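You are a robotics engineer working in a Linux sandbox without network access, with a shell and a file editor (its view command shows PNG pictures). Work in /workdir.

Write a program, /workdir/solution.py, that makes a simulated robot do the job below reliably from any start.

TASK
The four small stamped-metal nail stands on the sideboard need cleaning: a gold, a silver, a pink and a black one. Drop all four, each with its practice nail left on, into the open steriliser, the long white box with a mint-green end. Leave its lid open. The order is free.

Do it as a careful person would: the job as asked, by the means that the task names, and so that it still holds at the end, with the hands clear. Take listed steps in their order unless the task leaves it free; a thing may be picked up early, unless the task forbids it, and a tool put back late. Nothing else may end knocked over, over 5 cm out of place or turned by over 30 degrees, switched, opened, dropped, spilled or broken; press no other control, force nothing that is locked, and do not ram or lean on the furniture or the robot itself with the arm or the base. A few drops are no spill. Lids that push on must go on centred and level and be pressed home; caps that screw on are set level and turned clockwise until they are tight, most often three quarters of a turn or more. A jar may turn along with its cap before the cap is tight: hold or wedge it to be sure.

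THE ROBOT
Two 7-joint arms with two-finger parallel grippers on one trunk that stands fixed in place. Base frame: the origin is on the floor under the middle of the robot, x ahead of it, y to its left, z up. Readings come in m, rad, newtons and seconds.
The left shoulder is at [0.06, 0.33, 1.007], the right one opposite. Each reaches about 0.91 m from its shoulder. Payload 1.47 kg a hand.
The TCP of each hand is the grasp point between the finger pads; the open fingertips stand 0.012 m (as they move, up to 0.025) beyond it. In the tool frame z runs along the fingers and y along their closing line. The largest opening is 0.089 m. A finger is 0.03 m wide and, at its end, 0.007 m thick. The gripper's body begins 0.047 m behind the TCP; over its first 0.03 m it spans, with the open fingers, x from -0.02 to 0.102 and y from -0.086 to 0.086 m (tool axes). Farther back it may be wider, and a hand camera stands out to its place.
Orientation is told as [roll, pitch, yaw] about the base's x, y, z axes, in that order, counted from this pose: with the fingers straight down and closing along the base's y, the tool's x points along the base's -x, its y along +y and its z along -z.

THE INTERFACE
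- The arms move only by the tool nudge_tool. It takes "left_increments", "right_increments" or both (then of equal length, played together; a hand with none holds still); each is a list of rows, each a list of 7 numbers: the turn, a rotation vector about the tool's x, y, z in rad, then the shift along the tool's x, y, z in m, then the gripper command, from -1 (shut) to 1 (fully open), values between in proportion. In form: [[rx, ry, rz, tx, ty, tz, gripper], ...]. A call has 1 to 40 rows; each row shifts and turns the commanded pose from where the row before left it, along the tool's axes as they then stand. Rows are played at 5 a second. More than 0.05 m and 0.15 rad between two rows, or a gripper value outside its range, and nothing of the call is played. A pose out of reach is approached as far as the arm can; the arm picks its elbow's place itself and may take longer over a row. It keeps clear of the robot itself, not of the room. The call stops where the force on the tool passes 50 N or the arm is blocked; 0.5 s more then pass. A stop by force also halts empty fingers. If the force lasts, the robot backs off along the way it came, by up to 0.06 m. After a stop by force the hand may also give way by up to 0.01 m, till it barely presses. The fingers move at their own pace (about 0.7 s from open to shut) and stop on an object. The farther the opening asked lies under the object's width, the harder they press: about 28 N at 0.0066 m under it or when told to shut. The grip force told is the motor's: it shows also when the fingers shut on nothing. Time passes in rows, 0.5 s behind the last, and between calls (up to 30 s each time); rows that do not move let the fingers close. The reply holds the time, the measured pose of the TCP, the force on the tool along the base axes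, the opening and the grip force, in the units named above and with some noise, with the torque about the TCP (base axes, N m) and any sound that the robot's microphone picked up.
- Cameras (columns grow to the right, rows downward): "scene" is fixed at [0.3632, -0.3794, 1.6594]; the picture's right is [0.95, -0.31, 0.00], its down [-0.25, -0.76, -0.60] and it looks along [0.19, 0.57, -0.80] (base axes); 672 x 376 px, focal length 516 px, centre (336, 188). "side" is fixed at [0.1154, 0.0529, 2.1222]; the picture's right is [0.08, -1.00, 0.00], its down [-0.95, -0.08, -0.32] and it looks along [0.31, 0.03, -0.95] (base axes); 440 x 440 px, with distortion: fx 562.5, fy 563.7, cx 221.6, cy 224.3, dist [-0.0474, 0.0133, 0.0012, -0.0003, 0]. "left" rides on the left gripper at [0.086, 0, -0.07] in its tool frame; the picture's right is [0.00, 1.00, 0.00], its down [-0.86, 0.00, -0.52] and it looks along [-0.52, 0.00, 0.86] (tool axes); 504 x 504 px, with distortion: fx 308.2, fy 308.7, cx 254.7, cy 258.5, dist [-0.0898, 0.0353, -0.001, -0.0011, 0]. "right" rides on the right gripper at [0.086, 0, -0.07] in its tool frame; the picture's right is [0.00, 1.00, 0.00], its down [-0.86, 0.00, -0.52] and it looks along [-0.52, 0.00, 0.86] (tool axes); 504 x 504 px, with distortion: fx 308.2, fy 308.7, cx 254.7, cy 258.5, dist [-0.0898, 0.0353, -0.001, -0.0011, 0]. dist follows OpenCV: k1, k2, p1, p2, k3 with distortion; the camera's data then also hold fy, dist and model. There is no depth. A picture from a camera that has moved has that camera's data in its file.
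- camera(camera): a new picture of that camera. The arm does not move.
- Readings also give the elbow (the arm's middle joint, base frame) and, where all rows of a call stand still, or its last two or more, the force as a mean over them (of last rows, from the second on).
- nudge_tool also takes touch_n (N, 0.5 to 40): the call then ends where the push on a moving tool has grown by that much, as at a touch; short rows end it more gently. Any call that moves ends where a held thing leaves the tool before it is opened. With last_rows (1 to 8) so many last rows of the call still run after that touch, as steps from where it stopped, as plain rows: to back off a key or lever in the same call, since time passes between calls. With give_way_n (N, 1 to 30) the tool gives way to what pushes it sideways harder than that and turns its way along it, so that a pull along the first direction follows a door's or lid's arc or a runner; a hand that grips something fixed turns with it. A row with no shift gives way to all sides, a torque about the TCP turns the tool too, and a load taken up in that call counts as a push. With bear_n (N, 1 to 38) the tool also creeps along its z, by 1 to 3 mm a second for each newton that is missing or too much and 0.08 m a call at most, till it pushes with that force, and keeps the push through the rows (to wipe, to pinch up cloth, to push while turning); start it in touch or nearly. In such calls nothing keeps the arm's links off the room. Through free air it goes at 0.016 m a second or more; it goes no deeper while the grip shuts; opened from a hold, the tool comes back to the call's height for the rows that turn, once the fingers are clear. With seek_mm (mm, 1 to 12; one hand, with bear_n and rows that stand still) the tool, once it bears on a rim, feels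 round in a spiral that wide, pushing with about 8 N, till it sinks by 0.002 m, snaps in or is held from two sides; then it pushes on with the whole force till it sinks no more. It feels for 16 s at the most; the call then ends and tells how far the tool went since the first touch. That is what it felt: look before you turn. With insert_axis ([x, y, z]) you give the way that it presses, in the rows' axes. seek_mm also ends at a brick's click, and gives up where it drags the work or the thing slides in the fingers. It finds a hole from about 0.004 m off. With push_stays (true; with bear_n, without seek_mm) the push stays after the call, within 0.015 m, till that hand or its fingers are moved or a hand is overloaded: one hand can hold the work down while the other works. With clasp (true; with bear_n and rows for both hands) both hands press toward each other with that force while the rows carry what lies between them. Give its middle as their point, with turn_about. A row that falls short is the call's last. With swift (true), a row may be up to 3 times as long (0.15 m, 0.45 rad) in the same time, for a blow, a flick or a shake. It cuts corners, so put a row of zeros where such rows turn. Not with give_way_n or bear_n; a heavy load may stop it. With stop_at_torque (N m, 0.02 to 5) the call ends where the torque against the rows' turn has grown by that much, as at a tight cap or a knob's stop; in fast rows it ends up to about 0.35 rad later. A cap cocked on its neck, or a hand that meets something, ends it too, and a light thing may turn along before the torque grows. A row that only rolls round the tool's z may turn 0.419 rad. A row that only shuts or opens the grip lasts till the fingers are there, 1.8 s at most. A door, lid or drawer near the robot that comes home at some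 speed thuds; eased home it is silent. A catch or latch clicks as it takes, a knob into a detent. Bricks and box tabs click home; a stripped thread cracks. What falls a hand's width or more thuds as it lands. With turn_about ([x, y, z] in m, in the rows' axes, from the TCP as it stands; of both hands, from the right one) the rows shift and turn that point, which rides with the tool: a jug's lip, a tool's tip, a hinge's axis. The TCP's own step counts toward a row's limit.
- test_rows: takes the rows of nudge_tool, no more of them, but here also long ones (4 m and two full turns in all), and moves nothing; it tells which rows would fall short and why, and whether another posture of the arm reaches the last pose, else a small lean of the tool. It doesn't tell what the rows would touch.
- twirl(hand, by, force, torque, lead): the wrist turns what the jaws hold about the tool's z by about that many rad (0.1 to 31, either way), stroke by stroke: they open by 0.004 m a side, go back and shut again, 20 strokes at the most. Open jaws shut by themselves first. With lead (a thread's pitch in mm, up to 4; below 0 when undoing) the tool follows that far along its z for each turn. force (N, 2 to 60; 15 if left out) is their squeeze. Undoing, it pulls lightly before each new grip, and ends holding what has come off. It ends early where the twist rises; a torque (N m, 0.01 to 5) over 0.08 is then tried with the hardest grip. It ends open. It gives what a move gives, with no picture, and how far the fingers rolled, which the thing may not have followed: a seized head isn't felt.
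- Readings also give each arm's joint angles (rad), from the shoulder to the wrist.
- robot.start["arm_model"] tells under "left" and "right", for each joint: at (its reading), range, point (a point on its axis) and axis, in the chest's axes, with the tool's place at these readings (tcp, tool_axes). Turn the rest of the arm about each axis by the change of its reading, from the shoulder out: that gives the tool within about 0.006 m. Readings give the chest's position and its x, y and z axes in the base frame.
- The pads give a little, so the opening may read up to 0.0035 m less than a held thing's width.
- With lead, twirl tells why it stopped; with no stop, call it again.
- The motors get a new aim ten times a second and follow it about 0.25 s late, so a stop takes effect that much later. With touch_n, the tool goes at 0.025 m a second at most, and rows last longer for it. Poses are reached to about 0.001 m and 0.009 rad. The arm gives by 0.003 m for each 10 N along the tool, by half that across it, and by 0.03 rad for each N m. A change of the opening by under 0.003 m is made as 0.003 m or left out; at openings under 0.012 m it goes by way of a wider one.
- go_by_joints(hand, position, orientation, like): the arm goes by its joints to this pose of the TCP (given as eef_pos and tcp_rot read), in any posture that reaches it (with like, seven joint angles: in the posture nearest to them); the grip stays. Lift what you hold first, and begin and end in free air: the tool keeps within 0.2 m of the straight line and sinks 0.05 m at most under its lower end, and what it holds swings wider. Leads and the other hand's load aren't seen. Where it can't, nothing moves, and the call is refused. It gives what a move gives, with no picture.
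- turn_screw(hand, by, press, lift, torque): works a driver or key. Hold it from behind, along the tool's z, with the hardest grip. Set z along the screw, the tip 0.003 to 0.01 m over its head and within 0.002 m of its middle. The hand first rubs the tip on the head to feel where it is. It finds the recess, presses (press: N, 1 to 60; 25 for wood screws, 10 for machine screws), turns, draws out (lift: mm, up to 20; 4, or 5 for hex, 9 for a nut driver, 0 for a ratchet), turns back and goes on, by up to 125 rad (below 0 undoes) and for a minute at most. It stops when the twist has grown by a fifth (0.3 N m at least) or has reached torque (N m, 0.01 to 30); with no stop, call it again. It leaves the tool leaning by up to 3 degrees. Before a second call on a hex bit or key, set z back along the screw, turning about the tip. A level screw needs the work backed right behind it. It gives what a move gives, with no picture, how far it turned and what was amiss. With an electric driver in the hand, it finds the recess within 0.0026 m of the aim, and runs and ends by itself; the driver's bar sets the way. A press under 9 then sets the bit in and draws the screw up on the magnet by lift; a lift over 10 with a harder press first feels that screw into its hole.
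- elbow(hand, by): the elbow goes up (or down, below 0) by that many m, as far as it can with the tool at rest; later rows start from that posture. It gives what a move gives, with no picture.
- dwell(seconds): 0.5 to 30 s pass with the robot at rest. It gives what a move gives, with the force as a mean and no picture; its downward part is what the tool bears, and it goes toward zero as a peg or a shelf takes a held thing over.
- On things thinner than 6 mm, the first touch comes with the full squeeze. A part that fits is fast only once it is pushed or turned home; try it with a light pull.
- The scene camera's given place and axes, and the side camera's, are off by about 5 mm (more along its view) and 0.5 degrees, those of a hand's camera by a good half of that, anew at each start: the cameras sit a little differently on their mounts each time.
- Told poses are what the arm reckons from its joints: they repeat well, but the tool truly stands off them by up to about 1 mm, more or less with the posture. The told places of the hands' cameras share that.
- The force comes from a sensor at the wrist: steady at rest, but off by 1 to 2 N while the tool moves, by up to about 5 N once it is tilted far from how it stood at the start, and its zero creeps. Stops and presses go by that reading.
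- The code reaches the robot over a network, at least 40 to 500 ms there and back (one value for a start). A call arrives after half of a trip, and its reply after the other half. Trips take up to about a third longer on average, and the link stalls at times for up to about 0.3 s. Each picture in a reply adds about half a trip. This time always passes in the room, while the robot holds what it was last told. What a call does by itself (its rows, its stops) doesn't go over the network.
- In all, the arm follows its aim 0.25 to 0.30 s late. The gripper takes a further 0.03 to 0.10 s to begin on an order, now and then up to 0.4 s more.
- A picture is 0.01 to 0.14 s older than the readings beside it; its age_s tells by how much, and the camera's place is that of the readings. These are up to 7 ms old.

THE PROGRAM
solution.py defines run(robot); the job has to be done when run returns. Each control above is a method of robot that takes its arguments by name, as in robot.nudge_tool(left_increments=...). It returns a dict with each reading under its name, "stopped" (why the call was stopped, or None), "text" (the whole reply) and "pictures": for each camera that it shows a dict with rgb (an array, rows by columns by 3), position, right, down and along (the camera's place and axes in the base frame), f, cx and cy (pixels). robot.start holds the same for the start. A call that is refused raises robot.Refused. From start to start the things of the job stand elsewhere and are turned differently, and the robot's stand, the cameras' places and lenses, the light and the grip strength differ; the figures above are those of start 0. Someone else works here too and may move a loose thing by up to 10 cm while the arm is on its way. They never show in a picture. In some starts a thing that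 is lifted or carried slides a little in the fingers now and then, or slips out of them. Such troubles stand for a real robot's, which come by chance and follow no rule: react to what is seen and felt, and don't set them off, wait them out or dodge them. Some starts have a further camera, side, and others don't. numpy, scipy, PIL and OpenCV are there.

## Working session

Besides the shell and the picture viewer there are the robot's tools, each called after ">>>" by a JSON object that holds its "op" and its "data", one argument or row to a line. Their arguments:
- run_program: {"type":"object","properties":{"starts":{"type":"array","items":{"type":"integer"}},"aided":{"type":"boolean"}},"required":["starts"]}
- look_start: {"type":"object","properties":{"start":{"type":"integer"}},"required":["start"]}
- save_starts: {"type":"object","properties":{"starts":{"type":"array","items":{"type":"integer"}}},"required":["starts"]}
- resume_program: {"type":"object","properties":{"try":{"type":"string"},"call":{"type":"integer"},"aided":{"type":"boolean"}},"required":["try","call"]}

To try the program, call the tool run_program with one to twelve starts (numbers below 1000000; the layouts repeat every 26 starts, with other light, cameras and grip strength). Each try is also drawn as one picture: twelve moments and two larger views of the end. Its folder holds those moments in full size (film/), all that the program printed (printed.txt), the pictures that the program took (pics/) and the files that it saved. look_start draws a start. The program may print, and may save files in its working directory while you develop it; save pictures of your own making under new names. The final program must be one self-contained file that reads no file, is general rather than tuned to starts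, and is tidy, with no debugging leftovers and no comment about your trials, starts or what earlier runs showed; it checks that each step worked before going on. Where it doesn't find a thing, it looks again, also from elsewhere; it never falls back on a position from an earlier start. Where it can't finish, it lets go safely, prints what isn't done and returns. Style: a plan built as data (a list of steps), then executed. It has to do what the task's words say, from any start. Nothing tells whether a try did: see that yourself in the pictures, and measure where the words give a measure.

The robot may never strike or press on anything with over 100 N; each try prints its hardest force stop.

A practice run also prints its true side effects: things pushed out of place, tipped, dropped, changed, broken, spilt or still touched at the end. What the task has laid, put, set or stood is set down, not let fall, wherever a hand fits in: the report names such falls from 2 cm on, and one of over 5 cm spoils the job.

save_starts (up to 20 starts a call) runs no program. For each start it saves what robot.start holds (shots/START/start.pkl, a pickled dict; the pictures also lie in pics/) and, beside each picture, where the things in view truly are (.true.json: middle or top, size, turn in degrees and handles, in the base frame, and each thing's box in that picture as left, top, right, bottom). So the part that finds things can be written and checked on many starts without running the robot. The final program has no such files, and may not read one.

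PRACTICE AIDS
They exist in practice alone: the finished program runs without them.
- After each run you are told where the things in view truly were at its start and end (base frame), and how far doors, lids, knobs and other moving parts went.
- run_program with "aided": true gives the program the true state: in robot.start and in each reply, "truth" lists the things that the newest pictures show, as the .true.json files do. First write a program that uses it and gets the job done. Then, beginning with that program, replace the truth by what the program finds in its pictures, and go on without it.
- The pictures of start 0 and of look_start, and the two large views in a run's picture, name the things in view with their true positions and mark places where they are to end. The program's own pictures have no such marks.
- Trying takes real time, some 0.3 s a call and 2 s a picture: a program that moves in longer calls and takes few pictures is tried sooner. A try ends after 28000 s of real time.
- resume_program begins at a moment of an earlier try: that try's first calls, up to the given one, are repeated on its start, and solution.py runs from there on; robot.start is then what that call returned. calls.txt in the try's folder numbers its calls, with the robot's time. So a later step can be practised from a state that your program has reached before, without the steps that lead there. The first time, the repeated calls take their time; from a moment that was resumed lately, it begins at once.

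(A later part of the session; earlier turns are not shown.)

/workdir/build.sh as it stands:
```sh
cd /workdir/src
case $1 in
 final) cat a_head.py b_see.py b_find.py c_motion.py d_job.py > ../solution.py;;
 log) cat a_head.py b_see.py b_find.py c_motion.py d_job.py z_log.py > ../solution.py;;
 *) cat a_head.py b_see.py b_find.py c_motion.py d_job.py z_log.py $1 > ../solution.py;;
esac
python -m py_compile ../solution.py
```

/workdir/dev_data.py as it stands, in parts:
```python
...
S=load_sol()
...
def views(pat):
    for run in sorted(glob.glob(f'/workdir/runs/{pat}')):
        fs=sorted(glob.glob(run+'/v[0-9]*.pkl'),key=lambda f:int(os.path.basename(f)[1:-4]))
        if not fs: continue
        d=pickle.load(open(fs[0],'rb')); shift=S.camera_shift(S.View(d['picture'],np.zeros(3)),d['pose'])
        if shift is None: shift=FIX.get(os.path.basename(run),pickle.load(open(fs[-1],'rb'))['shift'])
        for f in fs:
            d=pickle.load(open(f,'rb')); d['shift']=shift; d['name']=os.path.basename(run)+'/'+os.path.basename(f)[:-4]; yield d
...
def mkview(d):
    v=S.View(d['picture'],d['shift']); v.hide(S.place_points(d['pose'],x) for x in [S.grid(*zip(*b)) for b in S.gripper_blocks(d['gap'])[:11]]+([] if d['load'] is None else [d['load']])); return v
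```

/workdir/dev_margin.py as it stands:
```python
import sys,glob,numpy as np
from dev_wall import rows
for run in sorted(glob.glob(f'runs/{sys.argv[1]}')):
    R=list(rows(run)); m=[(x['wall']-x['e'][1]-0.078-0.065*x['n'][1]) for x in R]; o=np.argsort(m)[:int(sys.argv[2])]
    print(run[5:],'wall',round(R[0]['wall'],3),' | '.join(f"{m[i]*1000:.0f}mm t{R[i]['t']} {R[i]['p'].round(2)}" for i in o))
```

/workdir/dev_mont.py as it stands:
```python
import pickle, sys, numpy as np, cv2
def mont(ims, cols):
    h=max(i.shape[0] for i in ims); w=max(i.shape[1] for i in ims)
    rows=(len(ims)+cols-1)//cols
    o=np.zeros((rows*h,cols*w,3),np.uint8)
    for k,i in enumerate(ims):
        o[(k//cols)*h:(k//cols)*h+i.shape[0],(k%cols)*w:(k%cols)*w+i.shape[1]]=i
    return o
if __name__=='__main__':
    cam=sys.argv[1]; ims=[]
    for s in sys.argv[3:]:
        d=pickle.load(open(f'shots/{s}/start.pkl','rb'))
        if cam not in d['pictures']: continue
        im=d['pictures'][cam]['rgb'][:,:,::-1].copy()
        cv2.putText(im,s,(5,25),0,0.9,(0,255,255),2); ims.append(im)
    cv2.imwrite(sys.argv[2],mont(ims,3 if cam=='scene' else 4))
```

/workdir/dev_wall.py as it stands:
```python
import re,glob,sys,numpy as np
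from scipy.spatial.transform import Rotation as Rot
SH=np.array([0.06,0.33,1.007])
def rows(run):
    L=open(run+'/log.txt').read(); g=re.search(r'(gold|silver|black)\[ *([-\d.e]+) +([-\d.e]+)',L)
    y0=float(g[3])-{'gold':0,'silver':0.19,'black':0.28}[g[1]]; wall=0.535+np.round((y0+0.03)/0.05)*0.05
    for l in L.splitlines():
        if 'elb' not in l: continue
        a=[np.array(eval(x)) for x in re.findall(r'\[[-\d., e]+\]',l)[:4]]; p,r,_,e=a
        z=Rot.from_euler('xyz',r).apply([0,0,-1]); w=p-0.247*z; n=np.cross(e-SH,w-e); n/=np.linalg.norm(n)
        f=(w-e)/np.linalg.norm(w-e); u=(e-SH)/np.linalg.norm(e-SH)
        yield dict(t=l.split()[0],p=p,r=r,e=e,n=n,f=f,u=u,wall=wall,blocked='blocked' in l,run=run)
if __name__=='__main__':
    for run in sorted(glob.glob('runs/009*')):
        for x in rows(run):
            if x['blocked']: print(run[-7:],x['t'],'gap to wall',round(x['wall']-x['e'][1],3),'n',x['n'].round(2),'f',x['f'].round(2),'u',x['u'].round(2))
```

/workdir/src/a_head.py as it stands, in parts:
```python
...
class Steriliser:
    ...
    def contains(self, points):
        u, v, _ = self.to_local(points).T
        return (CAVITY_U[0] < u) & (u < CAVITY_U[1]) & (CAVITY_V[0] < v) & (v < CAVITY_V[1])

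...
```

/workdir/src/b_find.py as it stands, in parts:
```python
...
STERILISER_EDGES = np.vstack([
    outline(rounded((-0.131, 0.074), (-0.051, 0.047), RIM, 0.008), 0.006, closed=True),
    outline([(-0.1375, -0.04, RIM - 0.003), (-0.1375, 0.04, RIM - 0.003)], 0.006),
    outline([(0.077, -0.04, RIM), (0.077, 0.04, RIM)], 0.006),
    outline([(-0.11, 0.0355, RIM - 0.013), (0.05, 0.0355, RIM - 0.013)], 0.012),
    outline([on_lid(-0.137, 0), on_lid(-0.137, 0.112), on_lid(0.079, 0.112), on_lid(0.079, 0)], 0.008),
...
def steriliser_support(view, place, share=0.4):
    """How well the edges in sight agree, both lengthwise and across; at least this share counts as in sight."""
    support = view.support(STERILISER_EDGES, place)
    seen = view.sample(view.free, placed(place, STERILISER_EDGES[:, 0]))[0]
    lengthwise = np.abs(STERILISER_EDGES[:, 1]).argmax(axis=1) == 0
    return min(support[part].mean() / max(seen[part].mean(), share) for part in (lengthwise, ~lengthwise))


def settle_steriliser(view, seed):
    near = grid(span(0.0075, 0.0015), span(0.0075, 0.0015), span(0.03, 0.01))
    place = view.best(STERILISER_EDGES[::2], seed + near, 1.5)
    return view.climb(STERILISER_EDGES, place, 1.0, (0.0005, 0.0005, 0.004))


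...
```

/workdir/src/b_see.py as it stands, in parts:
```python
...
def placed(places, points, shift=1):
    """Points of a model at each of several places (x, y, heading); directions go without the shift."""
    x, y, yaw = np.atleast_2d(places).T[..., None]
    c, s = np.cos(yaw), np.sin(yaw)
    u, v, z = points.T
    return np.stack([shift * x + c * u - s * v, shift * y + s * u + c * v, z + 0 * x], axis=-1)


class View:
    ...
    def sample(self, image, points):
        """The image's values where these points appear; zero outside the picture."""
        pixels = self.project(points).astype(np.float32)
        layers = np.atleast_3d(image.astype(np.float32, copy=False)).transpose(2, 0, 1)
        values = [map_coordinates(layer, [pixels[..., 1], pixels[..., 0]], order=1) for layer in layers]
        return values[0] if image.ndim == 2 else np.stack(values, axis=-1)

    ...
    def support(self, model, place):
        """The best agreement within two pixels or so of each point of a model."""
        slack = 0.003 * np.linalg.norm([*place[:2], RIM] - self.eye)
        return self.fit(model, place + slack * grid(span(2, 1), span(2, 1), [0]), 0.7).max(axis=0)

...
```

```bash
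cd /workdir && ls runs runs/015_start34 runs/015_start34/film && cat runs/015_start34/printed.txt && cat src/y_p7.py && cat dev_tr.py
```

```text
runs:
002_start1
003_start1
004_start1
005_start1
006_start0
007_start11
007_start15
007_start18
007_start19
007_start2
007_start4
007_start5
008_start26
008_start27
008_start29
008_start32
009_start1
009_start3
009_start6
010_start14
010_start6
010_start7
011_start10
012_start10
012_start34
012_start36
012_start8
013_start33
013_start35
013_start38
013_start39
013_start40
013_start42
013_start43
013_start44
014_start43
014_start44
014_start58
015_start34

runs/015_start34:
calls.txt
film
film.png
log.txt
pics
printed.txt
solution.py
v01.pkl
v02.pkl
v03.pkl
v04.pkl
v05.pkl
v06.pkl
v07.pkl
v08.pkl
v09.pkl
v10.pkl
v11.pkl
v12.pkl
v13.pkl
v14.pkl
v15.pkl
v16.pkl
v17.pkl
v18.pkl
v19.pkl
v20.pkl
v21.pkl
v22.pkl
v23.pkl
v24.pkl
v25.pkl
v26.pkl
v27.pkl
v28.pkl

runs/015_start34/film:
00_0s.png
01_26s.png
02_44s.png
03_69s.png
04_88s.png
05_115s.png
06_140s.png
07_181s.png
08_216s.png
09_270s.png
10_321s.png
11_379s.png
All four stands are in the steriliser, with their nails on.
max elbow y 0.3351 cpu 16.7

def _run(robot):
    job=Job(robot); h=job.hand; rng=np.random.default_rng(int(robot.start['left_eef_pos'][0]*1e4))
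    job.park_right_hand(); job.bring_left_hand_over(); job.calibrate_camera(); job.locate_steriliser()
    inbox=rng.choice(4); print('inbox',COLOURS[inbox]); yaw=1.57
    lean=lambda a,yaw=yaw: a*heading(yaw-np.pi/2)[:2]
    for k,c in enumerate(COLOURS):
        try:
            st=job.stands[c]; h.opening=0.04
            g=1.57 if c=='pink' else 0.0
            if not h.can_face(st.foot,g): g=h.bearing(st.foot)+WRIST_MARGIN
            p=np.array([0,0,0,g,*lean(-0.35,g)]); p[:3]=st.foot+0.019*UP-TIP*tool_axes(p)[:,2]
            job.travel(np.array([*p[:2],TRAVEL_Z,g,0,0])); h.move(at_height(p,0.9)); h.move(p); h.set_opening(0); h.move(at_height(p,0.93))
            if k==inbox:
                q=job.box.to_world([CAVITY_MID+rng.uniform(-0.03,0.03),-0.035,0.94])
                h.move(np.array([p[0],0.08,0.95,0.9,0,0])); y2=0.5
                h.move(np.array([p[0]+0.03,q[1]-0.05,0.95,y2,*lean(1.1,y2)])); h.move(np.array([*q[:2],0.925,y2,*lean(1.1,y2)]))
                h.set_opening(0.04); h.move(np.array([p[0]+0.03,q[1]-0.05,0.95,y2,*lean(1.1,y2)])); h.move(np.array([p[0],0.08,0.94,0.9,0,0]))
            else:
                x=p[0]+0.02
                h.move(np.array([x,p[1]-0.015,0.93,yaw,*lean(1.25)])); h.move(np.array([x,p[1]-0.015,0.88,yaw,*lean(1.25)]))
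                h.set_opening(0.04); h.move(np.array([x,p[1]-0.015,0.93,yaw,*lean(1.25)])); h.move(np.array([x,p[1],0.93,yaw,0,0]))
        except Setback as e: print(c,e); job.recover()
    h.set_opening(0.03); T={}
    def note():
        job.look()
        for t in TRUTH[0]:
            if t['name'].endswith('stand'): T[t['name']]=t
    for _ in job.tour(job.lookouts()): note()
    for _ in job.tour([job.facing_steriliser(a,b) for a,b in ((0,0),(0.06,0),(-0.06,0),(0,0.09))]): note()
    for n,t in list(T.items()):
        print(n,t['centre'],t['yaw'],t['tilt'],t['foot_top_z'])
        if t['centre'][2]>0.8 and t['tilt']>20 and not job.box.contains(np.array(t['centre'])):
            for yaw,z in ((0.4,TRAVEL_Z),(0.4,HOVER_Z),(2.6,TRAVEL_Z)):
                try:
                    p=h.pose_at(np.array([*t['centre'][:2],z]),yaw)
                    if clearance([p],gripper_skin(0.03),[job.box])[0]<0.01: continue
                    h.move(p) if z==HOVER_Z else job.travel(p); note()
                except Setback as e: print(e); job.recover()
    job.withdraw()
import re,glob,sys,numpy as np
for run in sorted(glob.glob('runs/'+sys.argv[1])):
    last={}; ev=[]; t=0; held=False
    for l in open(run+'/log.txt'):
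        if 'elb' in l:
            t=l.split()[0]; g=re.search(r'gap ([\d.]+) ([\d.]+)',l); z=float(re.findall(r'\[([-\d., e]+)\]',l)[0].split(',')[2])
            if 'stopped' in l: ev.append(f"{t}:stop z{z:.3f} "+l.split('hand): ')[-1][:28])
            if 'heard' in l: ev.append(f"{t}:{l[l.index('heard'):][:14]}")
            if float(g[1])<0.004: ev.append(f'{t}:EMPTY')
        for c,v in re.findall(r'(gold|silver|black|pink|box )\[([^\]]+)\]',l):
            v=np.array(v.split(),float)
            if c in last and np.linalg.norm(v[:2]-last[c][:2])>0.015 and (c=='box ' or v[2]==last[c][2]): ev.append(f"{t}:{c} jumps {(v-last[c])[:2].round(3)}")
            last[c]=v
    print(run[5:],' | '.join(ev[:8]))
```

```bash
cd /workdir && sh build.sh log && echo ok
```

```text
ok
```

>>> {"op": "run_program", "data": {
  "starts": [28,30,31,37,41,45]
}}

```text
start 28: the program ran to its end; ended at 198 s after 113 calls; force stops 0; side effects: none; picture: runs/016_start28/film.png
truly, at the start (base frame, m): gold nail stand middle [0.49, -0.03, 0.818], turned -90.0 degrees; tool steriliser middle [0.697, 0.154, 0.834], turned -96.0 degrees; silver nail stand middle [0.49, 0.16, 0.818], turned -90.0 degrees; black nail stand middle [0.49, 0.25, 0.818], turned -90.0 degrees; pink nail stand middle [0.48, 0.07, 0.818], turned 0.0 degrees; ash polish bottle middle [0.7, -0.098, 1.334], turned -86.0 degrees; practice nail middle [0.49, -0.03, 0.836], turned -90.0 degrees; disinfectant spray trigger middle [0.55, -0.319, 0.98], turned to -0.0 degrees (shut 0.0, open 20.0); cocoa polish bottle middle [0.716, -0.03, 1.334], turned -95.0 degrees; ash brush cap middle [0.7, -0.098, 1.349], turned -86.0 degrees; sand polish bottle middle [0.708, -0.166, 1.334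], turned -77.0 degrees; lemon polish bottle middle [0.708, 0.038, 1.334], turned -104.0 degrees; practice nail middle [0.48, 0.07, 0.836], turned 0.0 degrees; cocoa brush cap middle [0.716, -0.03, 1.349], turned -95.0 degrees; practice nail middle [0.49, 0.16, 0.836], turned -90.0 degrees; sand brush cap middle [0.708, -0.166, 1.349], turned -77.0 degrees
truly, at the end (base frame, m): gold nail stand middle [0.686, 0.117, 0.83], turned -173.0 degrees; tool steriliser middle [0.697, 0.154, 0.834], turned -96.0 degrees; silver nail stand middle [0.694, 0.203, 0.83], turned -166.0 degrees; black nail stand middle [0.692, 0.159, 0.83], turned -169.0 degrees; pink nail stand middle [0.7, 0.243, 0.83], turned 17.0 degrees; disinfectant spray trigger middle [0.55, -0.319, 0.98], turned to -0.0 degrees (shut 0.0, open 20.0); ash polish bottle middle [0.7, -0.098, 1.334], turned -86.0 degrees; steriliser start button middle [0.663, 0.046, 0.868], slid to -0.0 (shut 0.0, open 0.002); cocoa polish bottle middle [0.716, -0.03, 1.334], turned -95.0 degrees; lemon polish bottle middle [0.708, 0.038, 1.334], turned -104.0 degrees; sand polish bottle middle [0.708, -0.166, 1.334], turned -77.0 degrees; ash brush cap middle [0.7, -0.098, 1.349], turned -86.0 degrees; sky polish bottle middle [0.7, 0.106, 1.334], turned -77.0 degrees; disinfectant spray middle [0.55, -0.35, 0.912], turned -90.0 degrees; cocoa brush cap middle [0.716, -0.03, 1.349], turned -95.0 degrees; lemon brush cap middle [0.708, 0.038, 1.349], turned -104.0 degrees
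truly, parts that move: disinfectant spray trigger turns from 0 (shut) to 20 (open) degrees: -0 at the start, -0 to -0 on the way, -0 at the end; steriliser start button slides from 0 (shut) to 2 (open) mm: -0 at the start, -0 to -0 on the way, -0 at the end; steriliser lid turns from 0 (shut) to 105 (open) degrees: 105 at the start, 105 to 105 on the way, 105 at the end; left sideboard door turns from 0 (shut) to 108 (open) degrees: 0 at the start, 0 to 0 on the way, 0 at the end; top sideboard drawer slides from 0 (shut) to 308 (open) mm: 0 at the start, 0 to 0 on the way, 0 at the end
Trying again: the steriliser does not stay in one place.
All four stands are in the steriliser, with their nails on.
max elbow y 0.3991 cpu 22.7

start 30: the program ran to its end; ended at 180 s after 98 calls; force stops 0; side effects: none; picture: runs/016_start30/film.png
truly, at the start (base frame, m): gold nail stand middle [0.44, 0.02, 0.818], turned -90.0 degrees; tool steriliser middle [0.623, 0.205, 0.834], turned -100.0 degrees; silver nail stand middle [0.44, 0.21, 0.818], turned -90.0 degrees; black nail stand middle [0.44, 0.3, 0.818], turned -90.0 degrees; pink nail stand middle [0.43, 0.12, 0.818], turned 0.0 degrees; plum polish bottle middle [0.65, 0.36, 1.334], turned -104.0 degrees; coral polish bottle middle [0.658, 0.292, 1.334], turned -95.0 degrees; plum brush cap middle [0.65, 0.36, 1.349], turned -104.0 degrees; practice nail middle [0.44, 0.02, 0.836], turned -90.0 degrees; coral brush cap middle [0.658, 0.292, 1.349], turned -95.0 degrees; disinfectant spray trigger middle [0.5, -0.269, 0.98], turned to -0.0 degrees (shut 0.0, open 20.0); mint polish bottle middle [0.666, 0.224, 1.334], turned -86.0 degrees; practice nail middle [0.43, 0.12, 0.836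], turned 0.0 degrees; practice nail middle [0.44, 0.3, 0.836], turned -90.0 degrees; mint brush cap middle [0.666, 0.224, 1.349], turned -86.0 degrees; sky polish bottle middle [0.65, 0.156, 1.334], turned -77.0 degrees
truly, at the end (base frame, m): gold nail stand middle [0.628, 0.295, 0.83], turned -158.0 degrees; tool steriliser middle [0.623, 0.205, 0.834], turned -100.0 degrees; silver nail stand middle [0.625, 0.254, 0.83], turned -162.0 degrees; black nail stand middle [0.616, 0.211, 0.83], turned -166.0 degrees; pink nail stand middle [0.61, 0.168, 0.83], turned 9.0 degrees; disinfectant spray trigger middle [0.5, -0.269, 0.98], turned to -0.0 degrees (shut 0.0, open 20.0); sand polish bottle middle [0.658, -0.116, 1.334], turned -77.0 degrees; cocoa polish bottle middle [0.666, 0.02, 1.334], turned -95.0 degrees; steriliser start button middle [0.582, 0.1, 0.868], slid to -0.0 (shut 0.0, open 0.002); ash brush cap middle [0.65, -0.048, 1.349], turned -86.0 degrees; lemon polish bottle middle [0.658, 0.088, 1.334], turned -104.0 degrees; sand brush cap middle [0.658, -0.116, 1.349], turned -77.0 degrees; disinfectant spray middle [0.5, -0.3, 0.912], turned -90.0 degrees; cocoa brush cap middle [0.666, 0.02, 1.349], turned -95.0 degrees; lemon brush cap middle [0.658, 0.088, 1.349], turned -104.0 degrees; sky polish bottle middle [0.65, 0.156, 1.334], turned -77.0 degrees
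truly, parts that move: disinfectant spray trigger turns from 0 (shut) to 20 (open) degrees: -0 at the start, -0 to -0 on the way, -0 at the end; steriliser start button slides from 0 (shut) to 2 (open) mm: -0 at the start, -0 to -0 on the way, -0 at the end; steriliser lid turns from 0 (shut) to 105 (open) degrees: 105 at the start, 105 to 105 on the way, 105 at the end; left sideboard door turns from 0 (shut) to 108 (open) degrees: 0 at the start, 0 to 0 on the way, 0 at the end; top sideboard drawer slides from 0 (shut) to 308 (open) mm: 0 at the start, 0 to 0 on the way, 0 at the end
All four stands are in the steriliser, with their nails on.
max elbow y 0.331 cpu 15.3

start 31: the program ran to its end; ended at 154 s after 86 calls; force stops 0; side effects: none; picture: runs/016_start31/film.png
truly, at the start (base frame, m): gold nail stand middle [0.49, -0.03, 0.818], turned -90.0 degrees; tool steriliser middle [0.717, 0.089, 0.834], turned -81.0 degrees; silver nail stand middle [0.49, 0.16, 0.818], turned -90.0 degrees; black nail stand middle [0.49, 0.25, 0.818], turned -90.0 degrees; pink nail stand middle [0.48, 0.07, 0.818], turned 0.0 degrees; disinfectant spray trigger middle [0.55, -0.319, 0.98], turned to -0.0 degrees (shut 0.0, open 20.0); practice nail middle [0.49, -0.03, 0.836], turned -90.0 degrees; ash polish bottle middle [0.7, -0.098, 1.334], turned -86.0 degrees; cocoa polish bottle middle [0.716, -0.03, 1.334], turned -95.0 degrees; sand polish bottle middle [0.708, -0.166, 1.334], turned -77.0 degrees; lemon polish bottle middle [0.708, 0.038, 1.334], turned -104.0 degrees; practice nail middle [0.48, 0.07, 0.836], turned 0.0 degrees; steriliser start button middle [0.713, -0.024, 0.868], slid to -0.0 (shut 0.0, open 0.002); sky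 polish bottle middle [0.7, 0.106, 1.334], turned -77.0 degrees; lemon brush cap middle [0.708, 0.038, 1.349], turned -104.0 degrees; disinfectant spray middle [0.55, -0.35, 0.912], turned -90.0 degrees
truly, at the end (base frame, m): gold nail stand middle [0.693, 0.174, 0.83], turned -168.0 degrees; tool steriliser middle [0.717, 0.089, 0.834], turned -81.0 degrees; silver nail stand middle [0.708, 0.094, 0.83], turned -171.0 degrees; black nail stand middle [0.716, 0.053, 0.83], turned -172.0 degrees; pink nail stand middle [0.701, 0.136, 0.83], turned 9.0 degrees; disinfectant spray trigger middle [0.55, -0.319, 0.98], turned to -0.0 degrees (shut 0.0, open 20.0); ash polish bottle middle [0.7, -0.098, 1.334], turned -86.0 degrees; cocoa polish bottle middle [0.716, -0.03, 1.334], turned -95.0 degrees; lemon polish bottle middle [0.708, 0.038, 1.334], turned -104.0 degrees; sand polish bottle middle [0.708, -0.166, 1.334], turned -77.0 degrees; sky polish bottle middle [0.7, 0.106, 1.334], turned -77.0 degrees; disinfectant spray middle [0.55, -0.35, 0.912], turned -90.0 degrees; steriliser start button middle [0.713, -0.024, 0.868], slid to -0.0 (shut 0.0, open 0.002); lemon brush cap middle [0.708, 0.038, 1.349], turned -104.0 degrees; sky brush cap middle [0.7, 0.106, 1.349], turned -77.0 degrees; practice nail middle [0.716, 0.053, 0.848], turned -172.0 degrees
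truly, parts that move: disinfectant spray trigger turns from 0 (shut) to 20 (open) degrees: -0 at the start, -0 to -0 on the way, -0 at the end; steriliser start button slides from 0 (shut) to 2 (open) mm: -0 at the start, -0 to -0 on the way, -0 at the end; steriliser lid turns from 0 (shut) to 105 (open) degrees: 105 at the start, 105 to 105 on the way, 105 at the end; left sideboard door turns from 0 (shut) to 108 (open) degrees: 0 at the start, 0 to 0 on the way, 0 at the end; top sideboard drawer slides from 0 (shut) to 308 (open) mm: 0 at the start, 0 to 0 on the way, 0 at the end
All four stands are in the steriliser, with their nails on.
max elbow y 0.3901 cpu 12.7

start 37: the program ran to its end; ended at 181 s after 101 calls; force stops 0; side effects: none; picture: runs/016_start37/film.png
truly, at the start (base frame, m): gold nail stand middle [0.39, -0.03, 0.818], turned -90.0 degrees; tool steriliser middle [0.614, 0.135, 0.834], turned -81.0 degrees; silver nail stand middle [0.39, 0.16, 0.818], turned -90.0 degrees; black nail stand middle [0.39, 0.25, 0.818], turned -90.0 degrees; pink nail stand middle [0.38, 0.07, 0.818], turned 0.0 degrees; ash polish bottle middle [0.6, -0.098, 1.334], turned -86.0 degrees; cocoa polish bottle middle [0.616, -0.03, 1.334], turned -95.0 degrees; lemon polish bottle middle [0.608, 0.038, 1.334], turned -104.0 degrees; sand polish bottle middle [0.608, -0.166, 1.334], turned -77.0 degrees; ash brush cap middle [0.6, -0.098, 1.349], turned -86.0 degrees; coral polish bottle middle [0.608, 0.242, 1.334], turned -95.0 degrees; cocoa brush cap middle [0.616, -0.03, 1.349], turned -95.0 degrees; practice nail middle [0.39, -0.03, 0.836], turned -90.0 degrees; sky polish bottle middle [0.6, 0.106, 1.334], turned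 -77.0 degrees; disinfectant spray trigger middle [0.45, -0.319, 0.98], turned to -0.0 degrees (shut 0.0, open 20.0); lemon brush cap middle [0.608, 0.038, 1.349], turned -104.0 degrees
truly, at the end (base frame, m): gold nail stand middle [0.583, 0.22, 0.83], turned -166.0 degrees; tool steriliser middle [0.614, 0.135, 0.834], turned -81.0 degrees; silver nail stand middle [0.598, 0.185, 0.83], turned -169.0 degrees; black nail stand middle [0.605, 0.14, 0.83], turned -172.0 degrees; pink nail stand middle [0.613, 0.1, 0.83], turned 7.0 degrees; disinfectant spray trigger middle [0.45, -0.319, 0.98], turned to -0.0 degrees (shut 0.0, open 20.0); ash polish bottle middle [0.6, -0.098, 1.334], turned -86.0 degrees; cocoa polish bottle middle [0.616, -0.03, 1.334], turned -95.0 degrees; lemon polish bottle middle [0.608, 0.038, 1.334], turned -104.0 degrees; sand polish bottle middle [0.608, -0.166, 1.334], turned -77.0 degrees; ash brush cap middle [0.6, -0.098, 1.349], turned -86.0 degrees; sky polish bottle middle [0.6, 0.106, 1.334], turned -77.0 degrees; cocoa brush cap middle [0.616, -0.03, 1.349], turned -95.0 degrees; lemon brush cap middle [0.608, 0.038, 1.349], turned -104.0 degrees; disinfectant spray middle [0.45, -0.35, 0.912], turned -90.0 degrees; steriliser start button middle [0.609, 0.022, 0.868], slid to -0.0 (shut 0.0, open 0.002)
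truly, parts that move: disinfectant spray trigger turns from 0 (shut) to 20 (open) degrees: -0 at the start, -0 to -0 on the way, -0 at the end; steriliser start button slides from 0 (shut) to 2 (open) mm: -0 at the start, -0 to -0 on the way, -0 at the end; steriliser lid turns from 0 (shut) to 105 (open) degrees: 105 at the start, 105 to 105 on the way, 105 at the end; left sideboard door turns from 0 (shut) to 108 (open) degrees: 0 at the start, 0 to 0 on the way, 0 at the end; top sideboard drawer slides from 0 (shut) to 308 (open) mm: 0 at the start, 0 to 0 on the way, 0 at the end
All four stands are in the steriliser, with their nails on.
max elbow y 0.3381 cpu 15.5

start 41: the program ran to its end; ended at 207 s after 97 calls; force stops 0; side effects: none; picture: runs/016_start41/film.png
truly, at the start (base frame, m): gold nail stand middle [0.39, -0.03, 0.818], turned -90.0 degrees; tool steriliser middle [0.534, 0.127, 0.834], turned -78.0 degrees; silver nail stand middle [0.39, 0.16, 0.818], turned -90.0 degrees; black nail stand middle [0.39, 0.25, 0.818], turned -90.0 degrees; pink nail stand middle [0.38, 0.07, 0.818], turned 0.0 degrees; practice nail middle [0.39, -0.03, 0.836], turned -90.0 degrees; steriliser start button middle [0.535, 0.014, 0.868], slid to -0.0 (shut 0.0, open 0.002); plum polish bottle middle [0.6, 0.31, 1.334], turned -104.0 degrees; practice nail middle [0.38, 0.07, 0.836], turned 0.0 degrees; disinfectant spray trigger middle [0.45, -0.319, 0.98], turned to -0.0 degrees (shut 0.0, open 20.0); coral polish bottle middle [0.608, 0.242, 1.334], turned -95.0 degrees; plum brush cap middle [0.6, 0.31, 1.349], turned -104.0 degrees; ash polish bottle middle [0.6, -0.098, 1.334], turned -86.0 degrees; coral brush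 cap middle [0.608, 0.242, 1.349], turned -95.0 degrees; cocoa polish bottle middle [0.616, -0.03, 1.334], turned -95.0 degrees; mint polish bottle middle [0.616, 0.174, 1.334], turned -86.0 degrees
truly, at the end (base frame, m): gold nail stand middle [0.534, 0.09, 0.83], turned -169.0 degrees; tool steriliser middle [0.534, 0.127, 0.834], turned -78.0 degrees; silver nail stand middle [0.515, 0.174, 0.83], turned -168.0 degrees; black nail stand middle [0.526, 0.132, 0.83], turned -168.0 degrees; pink nail stand middle [0.51, 0.213, 0.83], turned 12.0 degrees; disinfectant spray trigger middle [0.45, -0.319, 0.98], turned to -0.0 degrees (shut 0.0, open 20.0); ash polish bottle middle [0.6, -0.098, 1.334], turned -86.0 degrees; steriliser start button middle [0.535, 0.014, 0.868], slid to -0.0 (shut 0.0, open 0.002); cocoa polish bottle middle [0.616, -0.03, 1.334], turned -95.0 degrees; lemon polish bottle middle [0.608, 0.038, 1.334], turned -104.0 degrees; sand polish bottle middle [0.608, -0.166, 1.334], turned -77.0 degrees; ash brush cap middle [0.6, -0.098, 1.349], turned -86.0 degrees; sky polish bottle middle [0.6, 0.106, 1.334], turned -77.0 degrees; cocoa brush cap middle [0.616, -0.03, 1.349], turned -95.0 degrees; practice nail middle [0.534, 0.09, 0.848], turned -169.0 degrees; lemon brush cap middle [0.608, 0.038, 1.349], turned -104.0 degrees
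truly, parts that move: steriliser start button slides from 0 (shut) to 2 (open) mm: -0 at the start, -0 to -0 on the way, -0 at the end; disinfectant spray trigger turns from 0 (shut) to 20 (open) degrees: -0 at the start, -0 to -0 on the way, -0 at the end; steriliser lid turns from 0 (shut) to 105 (open) degrees: 105 at the start, 105 to 105 on the way, 105 at the end; left sideboard door turns from 0 (shut) to 108 (open) degrees: 0 at the start, 0 to 0 on the way, 0 at the end; top sideboard drawer slides from 0 (shut) to 308 (open) mm: 0 at the start, 0 to 0 on the way, 0 at the end
All four stands are in the steriliser, with their nails on.
max elbow y 0.341 cpu 13.7

start 45: the program ran to its end; ended at 208 s after 109 calls; force stops 0; side effects: none; picture: runs/016_start45/film.png
truly, at the start (base frame, m): gold nail stand middle [0.44, 0.02, 0.818], turned -90.0 degrees; tool steriliser middle [0.61, 0.154, 0.834], turned -129.0 degrees; silver nail stand middle [0.44, 0.21, 0.818], turned -90.0 degrees; black nail stand middle [0.44, 0.3, 0.818], turned -90.0 degrees; pink nail stand middle [0.43, 0.12, 0.818], turned 0.0 degrees; practice nail middle [0.44, 0.3, 0.836], turned -90.0 degrees; disinfectant spray trigger middle [0.5, -0.269, 0.98], turned to -0.0 degrees (shut 0.0, open 20.0); practice nail middle [0.44, 0.21, 0.836], turned -90.0 degrees; practice nail middle [0.44, 0.02, 0.836], turned -90.0 degrees; steriliser start button middle [0.524, 0.082, 0.868], slid to -0.0 (shut 0.0, open 0.002); practice nail middle [0.43, 0.12, 0.836], turned 0.0 degrees; disinfectant spray middle [0.5, -0.3, 0.912], turned -90.0 degrees; tool steriliser cord middle [0.656, -0.067, 0.836]; steriliser lid middle [0.685, 0.13, 0.915],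 turned to 105.0 degrees (shut 0.0, open 105.0); tool steriliser plug middle [0.788, -0.15, 0.92], turned -90.0 degrees
truly, at the end (base frame, m): gold nail stand middle [0.638, 0.198, 0.83], turned -161.0 degrees; tool steriliser middle [0.61, 0.154, 0.834], turned -129.0 degrees; silver nail stand middle [0.666, 0.232, 0.83], turned -163.0 degrees; black nail stand middle [0.61, 0.164, 0.83], turned -172.0 degrees; pink nail stand middle [0.581, 0.13, 0.83], turned 18.0 degrees; disinfectant spray trigger middle [0.5, -0.269, 0.98], turned to -0.0 degrees (shut 0.0, open 20.0); steriliser start button middle [0.524, 0.082, 0.868], slid to -0.0 (shut 0.0, open 0.002); disinfectant spray middle [0.5, -0.3, 0.912], turned -90.0 degrees; practice nail middle [0.581, 0.13, 0.848], turned 18.0 degrees; tool steriliser cord middle [0.656, -0.067, 0.836]; steriliser lid middle [0.685, 0.13, 0.915], turned to 105.0 degrees (shut 0.0, open 105.0); practice nail middle [0.611, 0.164, 0.848], turned -172.0 degrees; sponge middle [0.47, -0.43, 0.816]; practice nail middle [0.639, 0.198, 0.848], turned -161.0 degrees
truly, parts that move: disinfectant spray trigger turns from 0 (shut) to 20 (open) degrees: -0 at the start, -0 to -0 on the way, -0 at the end; steriliser start button slides from 0 (shut) to 2 (open) mm: -0 at the start, -0 to -0 on the way, -0 at the end; steriliser lid turns from 0 (shut) to 105 (open) degrees: 105 at the start, 105 to 105 on the way, 105 at the end; left sideboard door turns from 0 (shut) to 108 (open) degrees: 0 at the start, 0 to 0 on the way, 0 at the end; top sideboard drawer slides from 0 (shut) to 308 (open) mm: 0 at the start, 0 to 0 on the way, 0 at the end
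All four stands are in the steriliser, with their nails on.
max elbow y 0.443 cpu 21.1
```

```bash
cd /workdir && export OMP_NUM_THREADS=1 && python dev_tr.py '016*' && python dev_margin.py '016*' 3; grep -n -A1 '^look' runs/016_start28/log.txt | grep box
```

```text
016_start28 44.2:stop z0.867 the force on the tool change | 45.3:stop z0.867 the force on the tool change | 150.6:stop z0.851 the force on the tool change | 184.9:stop z0.852 the force on the tool change
016_start30 
016_start31 
016_start37 46.9:stop z0.851 the force on the tool change | 167.0:stop z0.867 the force on the tool change | 168.2:stop z0.867 the force on the tool change
016_start41 55.6:stop z0.857 the force on the tool change | 57.0:stop z0.857 the force on the tool change | 191.7:stop z0.851 the force on the tool change
016_start45 47.1:stop z0.852 the force on the tool change | 139.1:stop z0.863 the force on the tool change | 140.2:stop z0.864 the force on the tool change
016_start28 wall 0.535 3mm t3.0 [0.34 0.2  1.19] | 45mm t4.9 [0.43 0.2  1.19] | 70mm t32.2 [0.49 0.25 0.93]
016_start30 wall 0.585 111mm t24.6 [0.44 0.3  0.93] | 112mm t35.4 [0.44 0.3  0.93] | 113mm t26.9 [0.44 0.3  0.88]
016_start31 wall 0.535 10mm t3.2 [0.33 0.21 1.19] | 49mm t5.2 [0.43 0.21 1.19] | 70mm t32.7 [0.49 0.25 0.93]
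016_start37 wall 0.535 56mm t24.4 [0.39 0.25 0.93] | 56mm t35.0 [0.39 0.25 0.93] | 61mm t26.8 [0.39 0.25 0.89]
016_start41 wall 0.535 53mm t41.5 [0.39 0.25 0.93] | 54mm t28.3 [0.39 0.24 0.93] | 58mm t31.4 [0.39 0.25 0.88]
016_start45 wall 0.585 6mm t3.0 [0.39 0.31 1.08] | 28mm t4.6 [0.43 0.31 1.08] | 107mm t22.4 [0.44 0.29 0.93]
10-   box [  0.6957   0.1493 -95.5623] gold[ 0.4892 -0.0324  0.8   ]a270s1.84 pink[0.4796 0.0676 0.8   ]a5s1.82 black[0.4888 0.2452 0.8   ]a265s1.81 silver[0.4896 0.1572 0.8   ]a270s1.53
14-   box None black[0.4908 0.2484 0.8   ]a270s1.93 silver[0.4912 0.1592 0.8   ]a270s1.50
17-   box None black[0.4908 0.2484 0.8   ]a270s1.94 silver[0.4912 0.1604 0.8   ]a270s1.54
24-   box [  0.6948   0.1511 -95.3537] 
27-   box [  0.6963   0.1511 -95.9266] 
35-   box [  0.6968   0.1511 -95.9266] black[0.6904 0.158  0.812 ]a190s1.91
38-   box [  0.6968   0.1511 -95.9266] silver[0.4908 0.1592 0.8   ]a270s1.71 pink[0.4808 0.0688 0.8   ]a355s1.70
41-   box None silver[0.4904 0.1592 0.8   ]a270s1.71 pink[0.4816 0.0704 0.8   ]a0s1.61
48-   box [  0.6947   0.1513 -95.2506] 
51-   box [  0.6967   0.1513 -95.9381] black[0.6908 0.158  0.812 ]a190s1.96
58-   box [  0.6967   0.1508 -95.709 ] black[0.6904 0.158  0.812 ]a190s1.88 silver[0.6928 0.2024 0.812 ]a195s1.78
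61-   box [  0.6967   0.1508 -95.709 ] gold[ 0.4884 -0.03    0.8   ]a270s1.99 pink[0.4784 0.0696 0.8   ]a0s1.79
64-   box None gold[ 0.488  -0.0292  0.8   ]a270s1.87 pink[0.4776 0.0692 0.8   ]a0s1.73
71-   box [  0.6952   0.1508 -95.136 ] 
74-   box [  0.6962   0.1528 -96.0527] black[0.69   0.1576 0.812 ]a190s1.95 silver[0.6932 0.2028 0.812 ]a190s1.62
77-   box None black[0.6904 0.1584 0.812 ]a190s1.87 silver[0.6932 0.2024 0.812 ]a195s1.75
80-   box [  0.6947   0.1538 -95.2506] 
83-   box None black[0.6908 0.1584 0.812 ]a190s1.88 silver[0.6932 0.2028 0.812 ]a195s1.81
86-   box [  0.6948   0.1535 -95.1979] 
89-   box None black[0.6908 0.1584 0.812 ]a190s1.90 silver[0.6932 0.2024 0.812 ]a195s1.78
92-   box [  0.6947   0.1534 -95.1979] 
95-   box None black[0.6908 0.1584 0.812 ]a190s1.89 silver[0.6936 0.2024 0.812 ]a195s1.78
98-   box [  0.6954   0.1536 -95.2185] 
103-   box [  0.6954   0.1511 -95.2185] 
106-   box [  0.6954   0.1511 -95.2185] black[0.6904 0.158  0.812 ]a190s1.89 silver[0.6932 0.202  0.812 ]a195s1.75
109-   box [  0.6959   0.1531 -96.1352] black[0.6896 0.1576 0.812 ]a190s1.95 silver[0.6928 0.2028 0.812 ]a190s1.65
112-   box [  0.6959   0.1531 -96.1352] black[0.6908 0.158  0.812 ]a190s1.88 silver[0.6932 0.2024 0.812 ]a195s1.78
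119-   box [  0.6969   0.1511 -95.7914] black[0.6904 0.158  0.812 ]a190s1.85 silver[0.6924 0.2024 0.812 ]a195s1.76 pink[0.6984 0.2424 0.812 ]a15s1.41
122-   box None gold[ 0.4908 -0.0316  0.8   ]a270s1.88
125-   box None gold[ 0.4904 -0.0316  0.8   ]a270s1.93
132-   box [  0.6948   0.1513 -95.3858] 
135-   box [  0.6964   0.1532 -96.2407] black[0.69  0.158 0.812]a190s1.88 silver[0.6928 0.2028 0.812 ]a190s1.63 pink[0.698  0.2424 0.812 ]a20s1.49
142-   box [  0.6969   0.1507 -95.8969] black[0.6904 0.158  0.812 ]a190s1.89 silver[0.6928 0.2024 0.812 ]a195s1.73 gold[0.6852 0.1164 0.812 ]a190s1.65 pink[0.6988 0.242  0.812 ]a20s1.38
145-   box [  0.6969   0.1507 -95.8969] black[0.6904 0.158  0.812 ]a190s1.87 silver[0.6928 0.2024 0.812 ]a195s1.75 gold[0.6856 0.1164 0.812 ]a190s1.66 pink[0.6988 0.2424 0.812 ]a20s1.46
```

View /workdir/runs/016_start28/film.png

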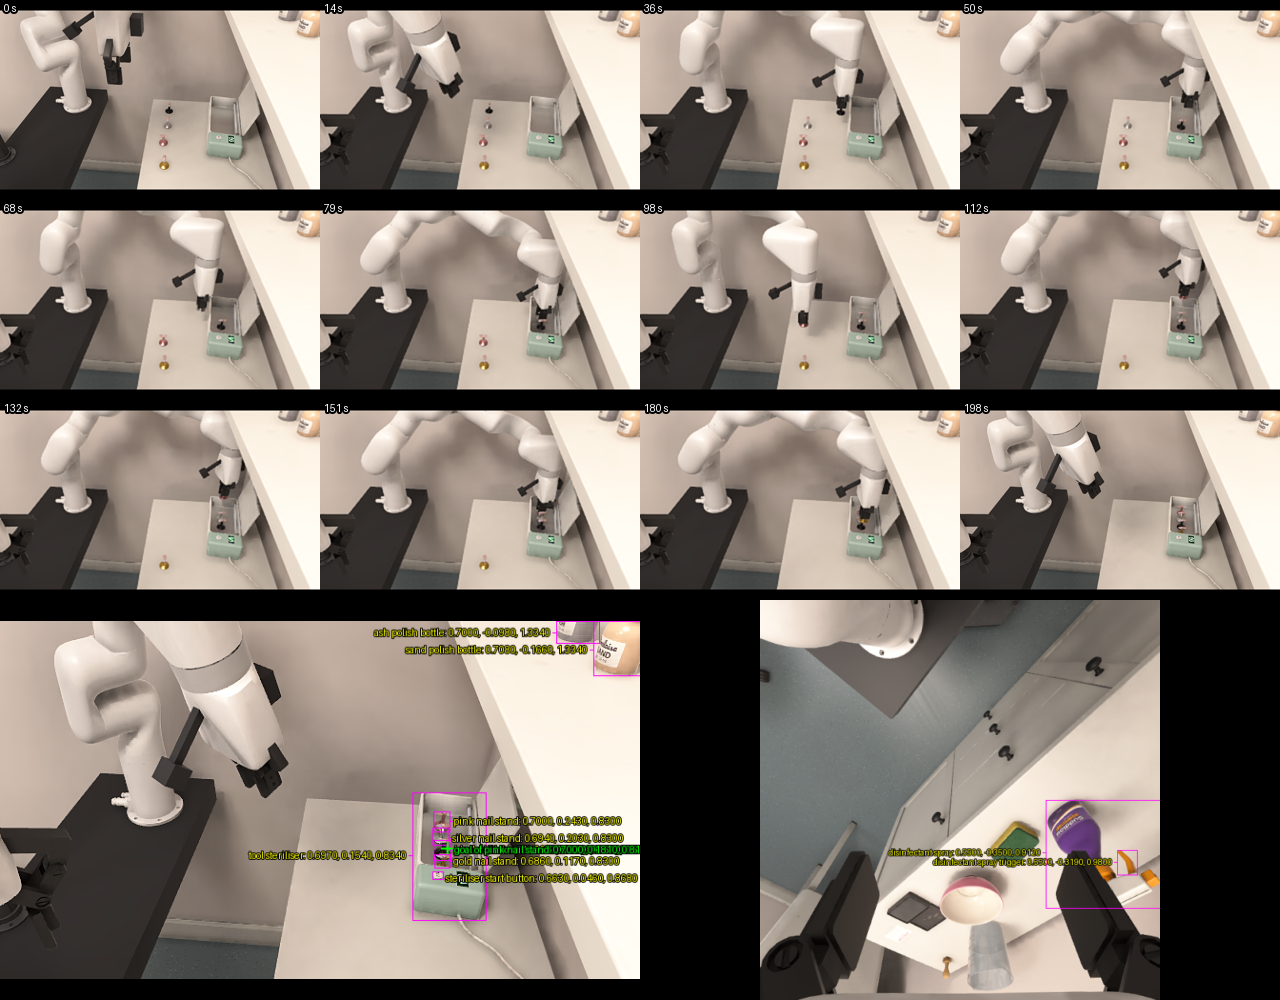

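```bash
cd /workdir && export OMP_NUM_THREADS=1 && cat dev_show.py dev_data.py && grep -n '^look' runs/016_start28/log.txt | sed -n 15,24p && python dev_show.py 016_start28/v17
```

```text
import sys
from dev_data import *
from dev_mont import mont
ims=[]
for name in sys.argv[1:]:
    run,n=name.split('/'); last=None
    for d in views(run):
        if d['name'].endswith(n): break
    v=mkview(d); im=cv2.resize(d['picture']['rgb'][:,:,::-1],None,fx=1.25,fy=1.25,interpolation=cv2.INTER_CUBIC)
    def dots(P,c):
        for p in v.project(P): cv2.circle(im,tuple(((p+0.5)*1.25*16-8).astype(int)),13,c,-1,cv2.LINE_AA,4)
    b=tbox(d) or (S.Steriliser(*d['box']) if d['box'] else None)
    f=S.find_steriliser(v,b)
    if f: dots(f.to_world(S.STERILISER_EDGES[:,0]),(0,0,255))
    if f or b:
        for c,s in S.find_stands(v,f or b).items():
            dots(s.skin()[list(range(12))+list(range(72,len(s.skin())))],(255,0,0)); p=v.project(s.foot)*1.25; cv2.putText(im,f'{c[:2]}{s.score:.2f}',(int(p[0])-20,int(p[1])-30),0,0.45,(0,120,0))
    cv2.putText(im,d['name'],(5,20),0,0.6,(0,255,255),2); ims.append(im)
cv2.imwrite('view/a.png',mont(ims,min(3,len(ims))))
import pickle,glob,os,numpy as np,cv2,sys,types
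def load_sol(parts=('a_head','b_see','b_find','c_motion')):
    m=types.ModuleType('sol'); sys.modules['sol']=m
    exec(compile(''.join(open(f'/workdir/src/{p}.py').read() for p in parts if os.path.exists(f'/workdir/src/{p}.py')),'sol','exec'),m.__dict__); return m
S=load_sol()
FIX={'007_start5':np.array([-0.0006,-0.0017,0.0011]),'007_start2':np.array([-0.0017,-0.0028,-0.0026])}
def views(pat):
    for run in sorted(glob.glob(f'/workdir/runs/{pat}')):
        fs=sorted(glob.glob(run+'/v[0-9]*.pkl'),key=lambda f:int(os.path.basename(f)[1:-4]))
        if not fs: continue
        d=pickle.load(open(fs[0],'rb')); shift=S.camera_shift(S.View(d['picture'],np.zeros(3)),d['pose'])
        if shift is None: shift=FIX.get(os.path.basename(run),pickle.load(open(fs[-1],'rb'))['shift'])
        for f in fs:
            d=pickle.load(open(f,'rb')); d['shift']=shift; d['name']=os.path.basename(run)+'/'+os.path.basename(f)[:-4]; yield d
def tbox(d):
    for t in d['truth']:
        if t['name']=='tool steriliser': return S.Steriliser(*t['centre'][:2],np.radians(t['yaw']))
def mkview(d):
    v=S.View(d['picture'],d['shift']); v.hide(S.place_points(d['pose'],x) for x in [S.grid(*zip(*b)) for b in S.gripper_blocks(d['gap'])[:11]]+([] if d['load'] is None else [d['load']])); return v
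70:look 15
73:look 16
76:look 17
79:look 18
82:look 19
85:look 20
88:look 21
91:look 22
94:look 23
97:look 24
```

View /workdir/view/a.png

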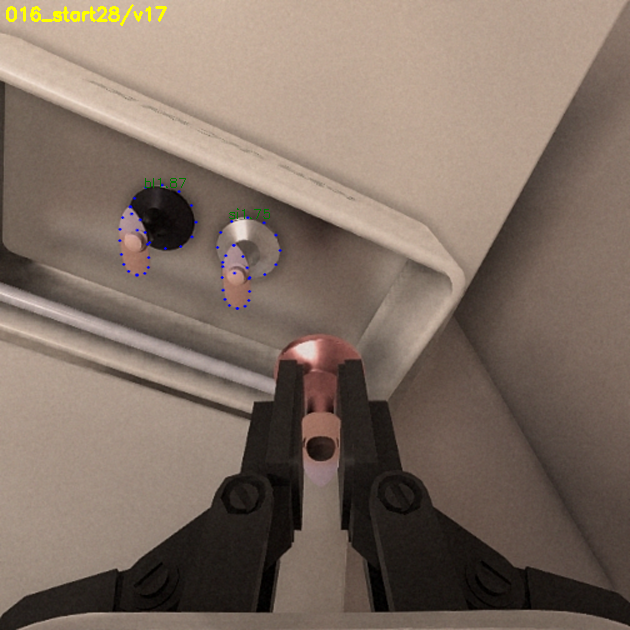

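```bash
cd /workdir && export OMP_NUM_THREADS=1 && cat > dev_part.py <<'E'
import sys
from dev_data import *
for pat in sys.argv[1:]:
  for d in views(pat):
    if d['load'] is None or d['box'] is None: continue
    v=mkview(d); b=S.Steriliser(*d['box'])
    if not b.contains(d['pose'][:3]): continue
    p=S.settle_steriliser(v,b.place)
    sup=v.support(S.STERILISER_EDGES,p); seen=v.sample(v.free,S.placed(p,S.STERILISER_EDGES[:,0]))[0]
    L=np.abs(S.STERILISER_EDGES[:,1]).argmax(axis=1)==0
    s=S.steriliser_support(v,p); s1=S.steriliser_support(v,p,0.1)
    if s1<0.42: print(d['name'],'s %.2f s1 %.2f'%(s,s1),'len %.2f/%.2f'%(sup[L].mean(),seen[L].mean()),'acr %.2f/%.2f'%(sup[~L].mean(),seen[~L].mean()),np.round((p-b.place)*[1000,1000,57],1))
E
python dev_part.py '01[346]*' '008*'
```

```text
013_start33/v11 s 0.29 s1 0.29 len 0.26/0.43 acr 0.15/0.52 [ 3.   4.5 -0.3]
013_start33/v21 s 0.19 s1 0.39 len 0.22/0.39 acr 0.08/0.20 [ 3.   6.  -0.2]
013_start35/v20 s 0.15 s1 0.35 len 0.20/0.40 acr 0.06/0.18 [1.5 3.  0.3]
013_start35/v25 s 0.41 s1 0.41 len 0.32/0.62 acr 0.25/0.62 [ 2.   2.  -0.8]
013_start38/v06 s 0.38 s1 0.38 len 0.30/0.58 acr 0.28/0.73 [ 1.   0.  -0.6]
013_start38/v21 s 0.18 s1 0.41 len 0.20/0.41 acr 0.07/0.18 [ 1.5 -1.  -0.3]
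013_start38/v22 s 0.07 s1 0.28 len 0.17/0.41 acr 0.03/0.07 [ 4.   2.5 -0.2]
013_start38/v24 s 0.08 s1 0.33 len 0.17/0.40 acr 0.03/0.09 [ 1.  -3.  -0.5]
013_start43/v16 s 0.40 s1 0.40 len 0.37/0.63 acr 0.20/0.50 [ 1.5  1.5 -1.1]
013_start44/v06 s 0.40 s1 0.40 len 0.29/0.62 acr 0.20/0.50 [ 5.5  1.5 -0.9]
014_start43/v16 s 0.39 s1 0.39 len 0.32/0.62 acr 0.19/0.49 [ 0.5  2.  -0.7]
014_start43/v21 s 0.27 s1 0.36 len 0.24/0.39 acr 0.11/0.30 [ 0.5  6.  -0.3]
014_start44/v11 s 0.42 s1 0.42 len 0.36/0.67 acr 0.34/0.81 [-2.5 -0.5 -0.8]
014_start44/v16 s 0.38 s1 0.38 len 0.25/0.48 acr 0.28/0.72 [-3.   0.  -0.9]
016_start28/v17 s 0.13 s1 0.30 len 0.20/0.41 acr 0.05/0.18 [1.5 3.5 0.2]
016_start28/v19 s 0.11 s1 0.28 len 0.19/0.41 acr 0.04/0.16 [ 3.   3.  -0.6]
016_start28/v21 s 0.13 s1 0.32 len 0.20/0.41 acr 0.05/0.16 [ 3.   3.  -0.6]
016_start28/v23 s 0.12 s1 0.31 len 0.19/0.41 acr 0.05/0.16 [ 3.   3.  -0.6]
016_start28/v26 s 0.15 s1 0.37 len 0.19/0.41 acr 0.06/0.16 [ 2.   0.5 -0.3]
016_start28/v28 s 0.14 s1 0.34 len 0.19/0.41 acr 0.06/0.17 [2.  3.5 0.5]
016_start37/v21 s 0.07 s1 0.28 len 0.18/0.43 acr 0.03/0.08 [ 3.   2.  -0.2]
016_start45/v06 s 0.39 s1 0.39 len 0.31/0.57 acr 0.24/0.62 [ 0. -3. -1.]
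016_start45/v11 s 0.11 s1 0.33 len 0.19/0.41 acr 0.04/0.14 [-3.5  7.   0.2]
016_start45/v22 s 0.01 s1 0.03 len 0.26/0.54 acr 0.00/0.03 [-3.   3.   0.3]
008_start27/v21 s 0.22 s1 0.41 len 0.19/0.39 acr 0.09/0.22 [ 0.   7.  -1.1]
008_start29/v16 s 0.39 s1 0.39 len 0.31/0.63 acr 0.19/0.50 [ 0.5  1.5 -0.7]
008_start29/v22 s 0.42 s1 0.42 len 0.32/0.63 acr 0.20/0.48 [ 0.5  1.  -0.7]
```

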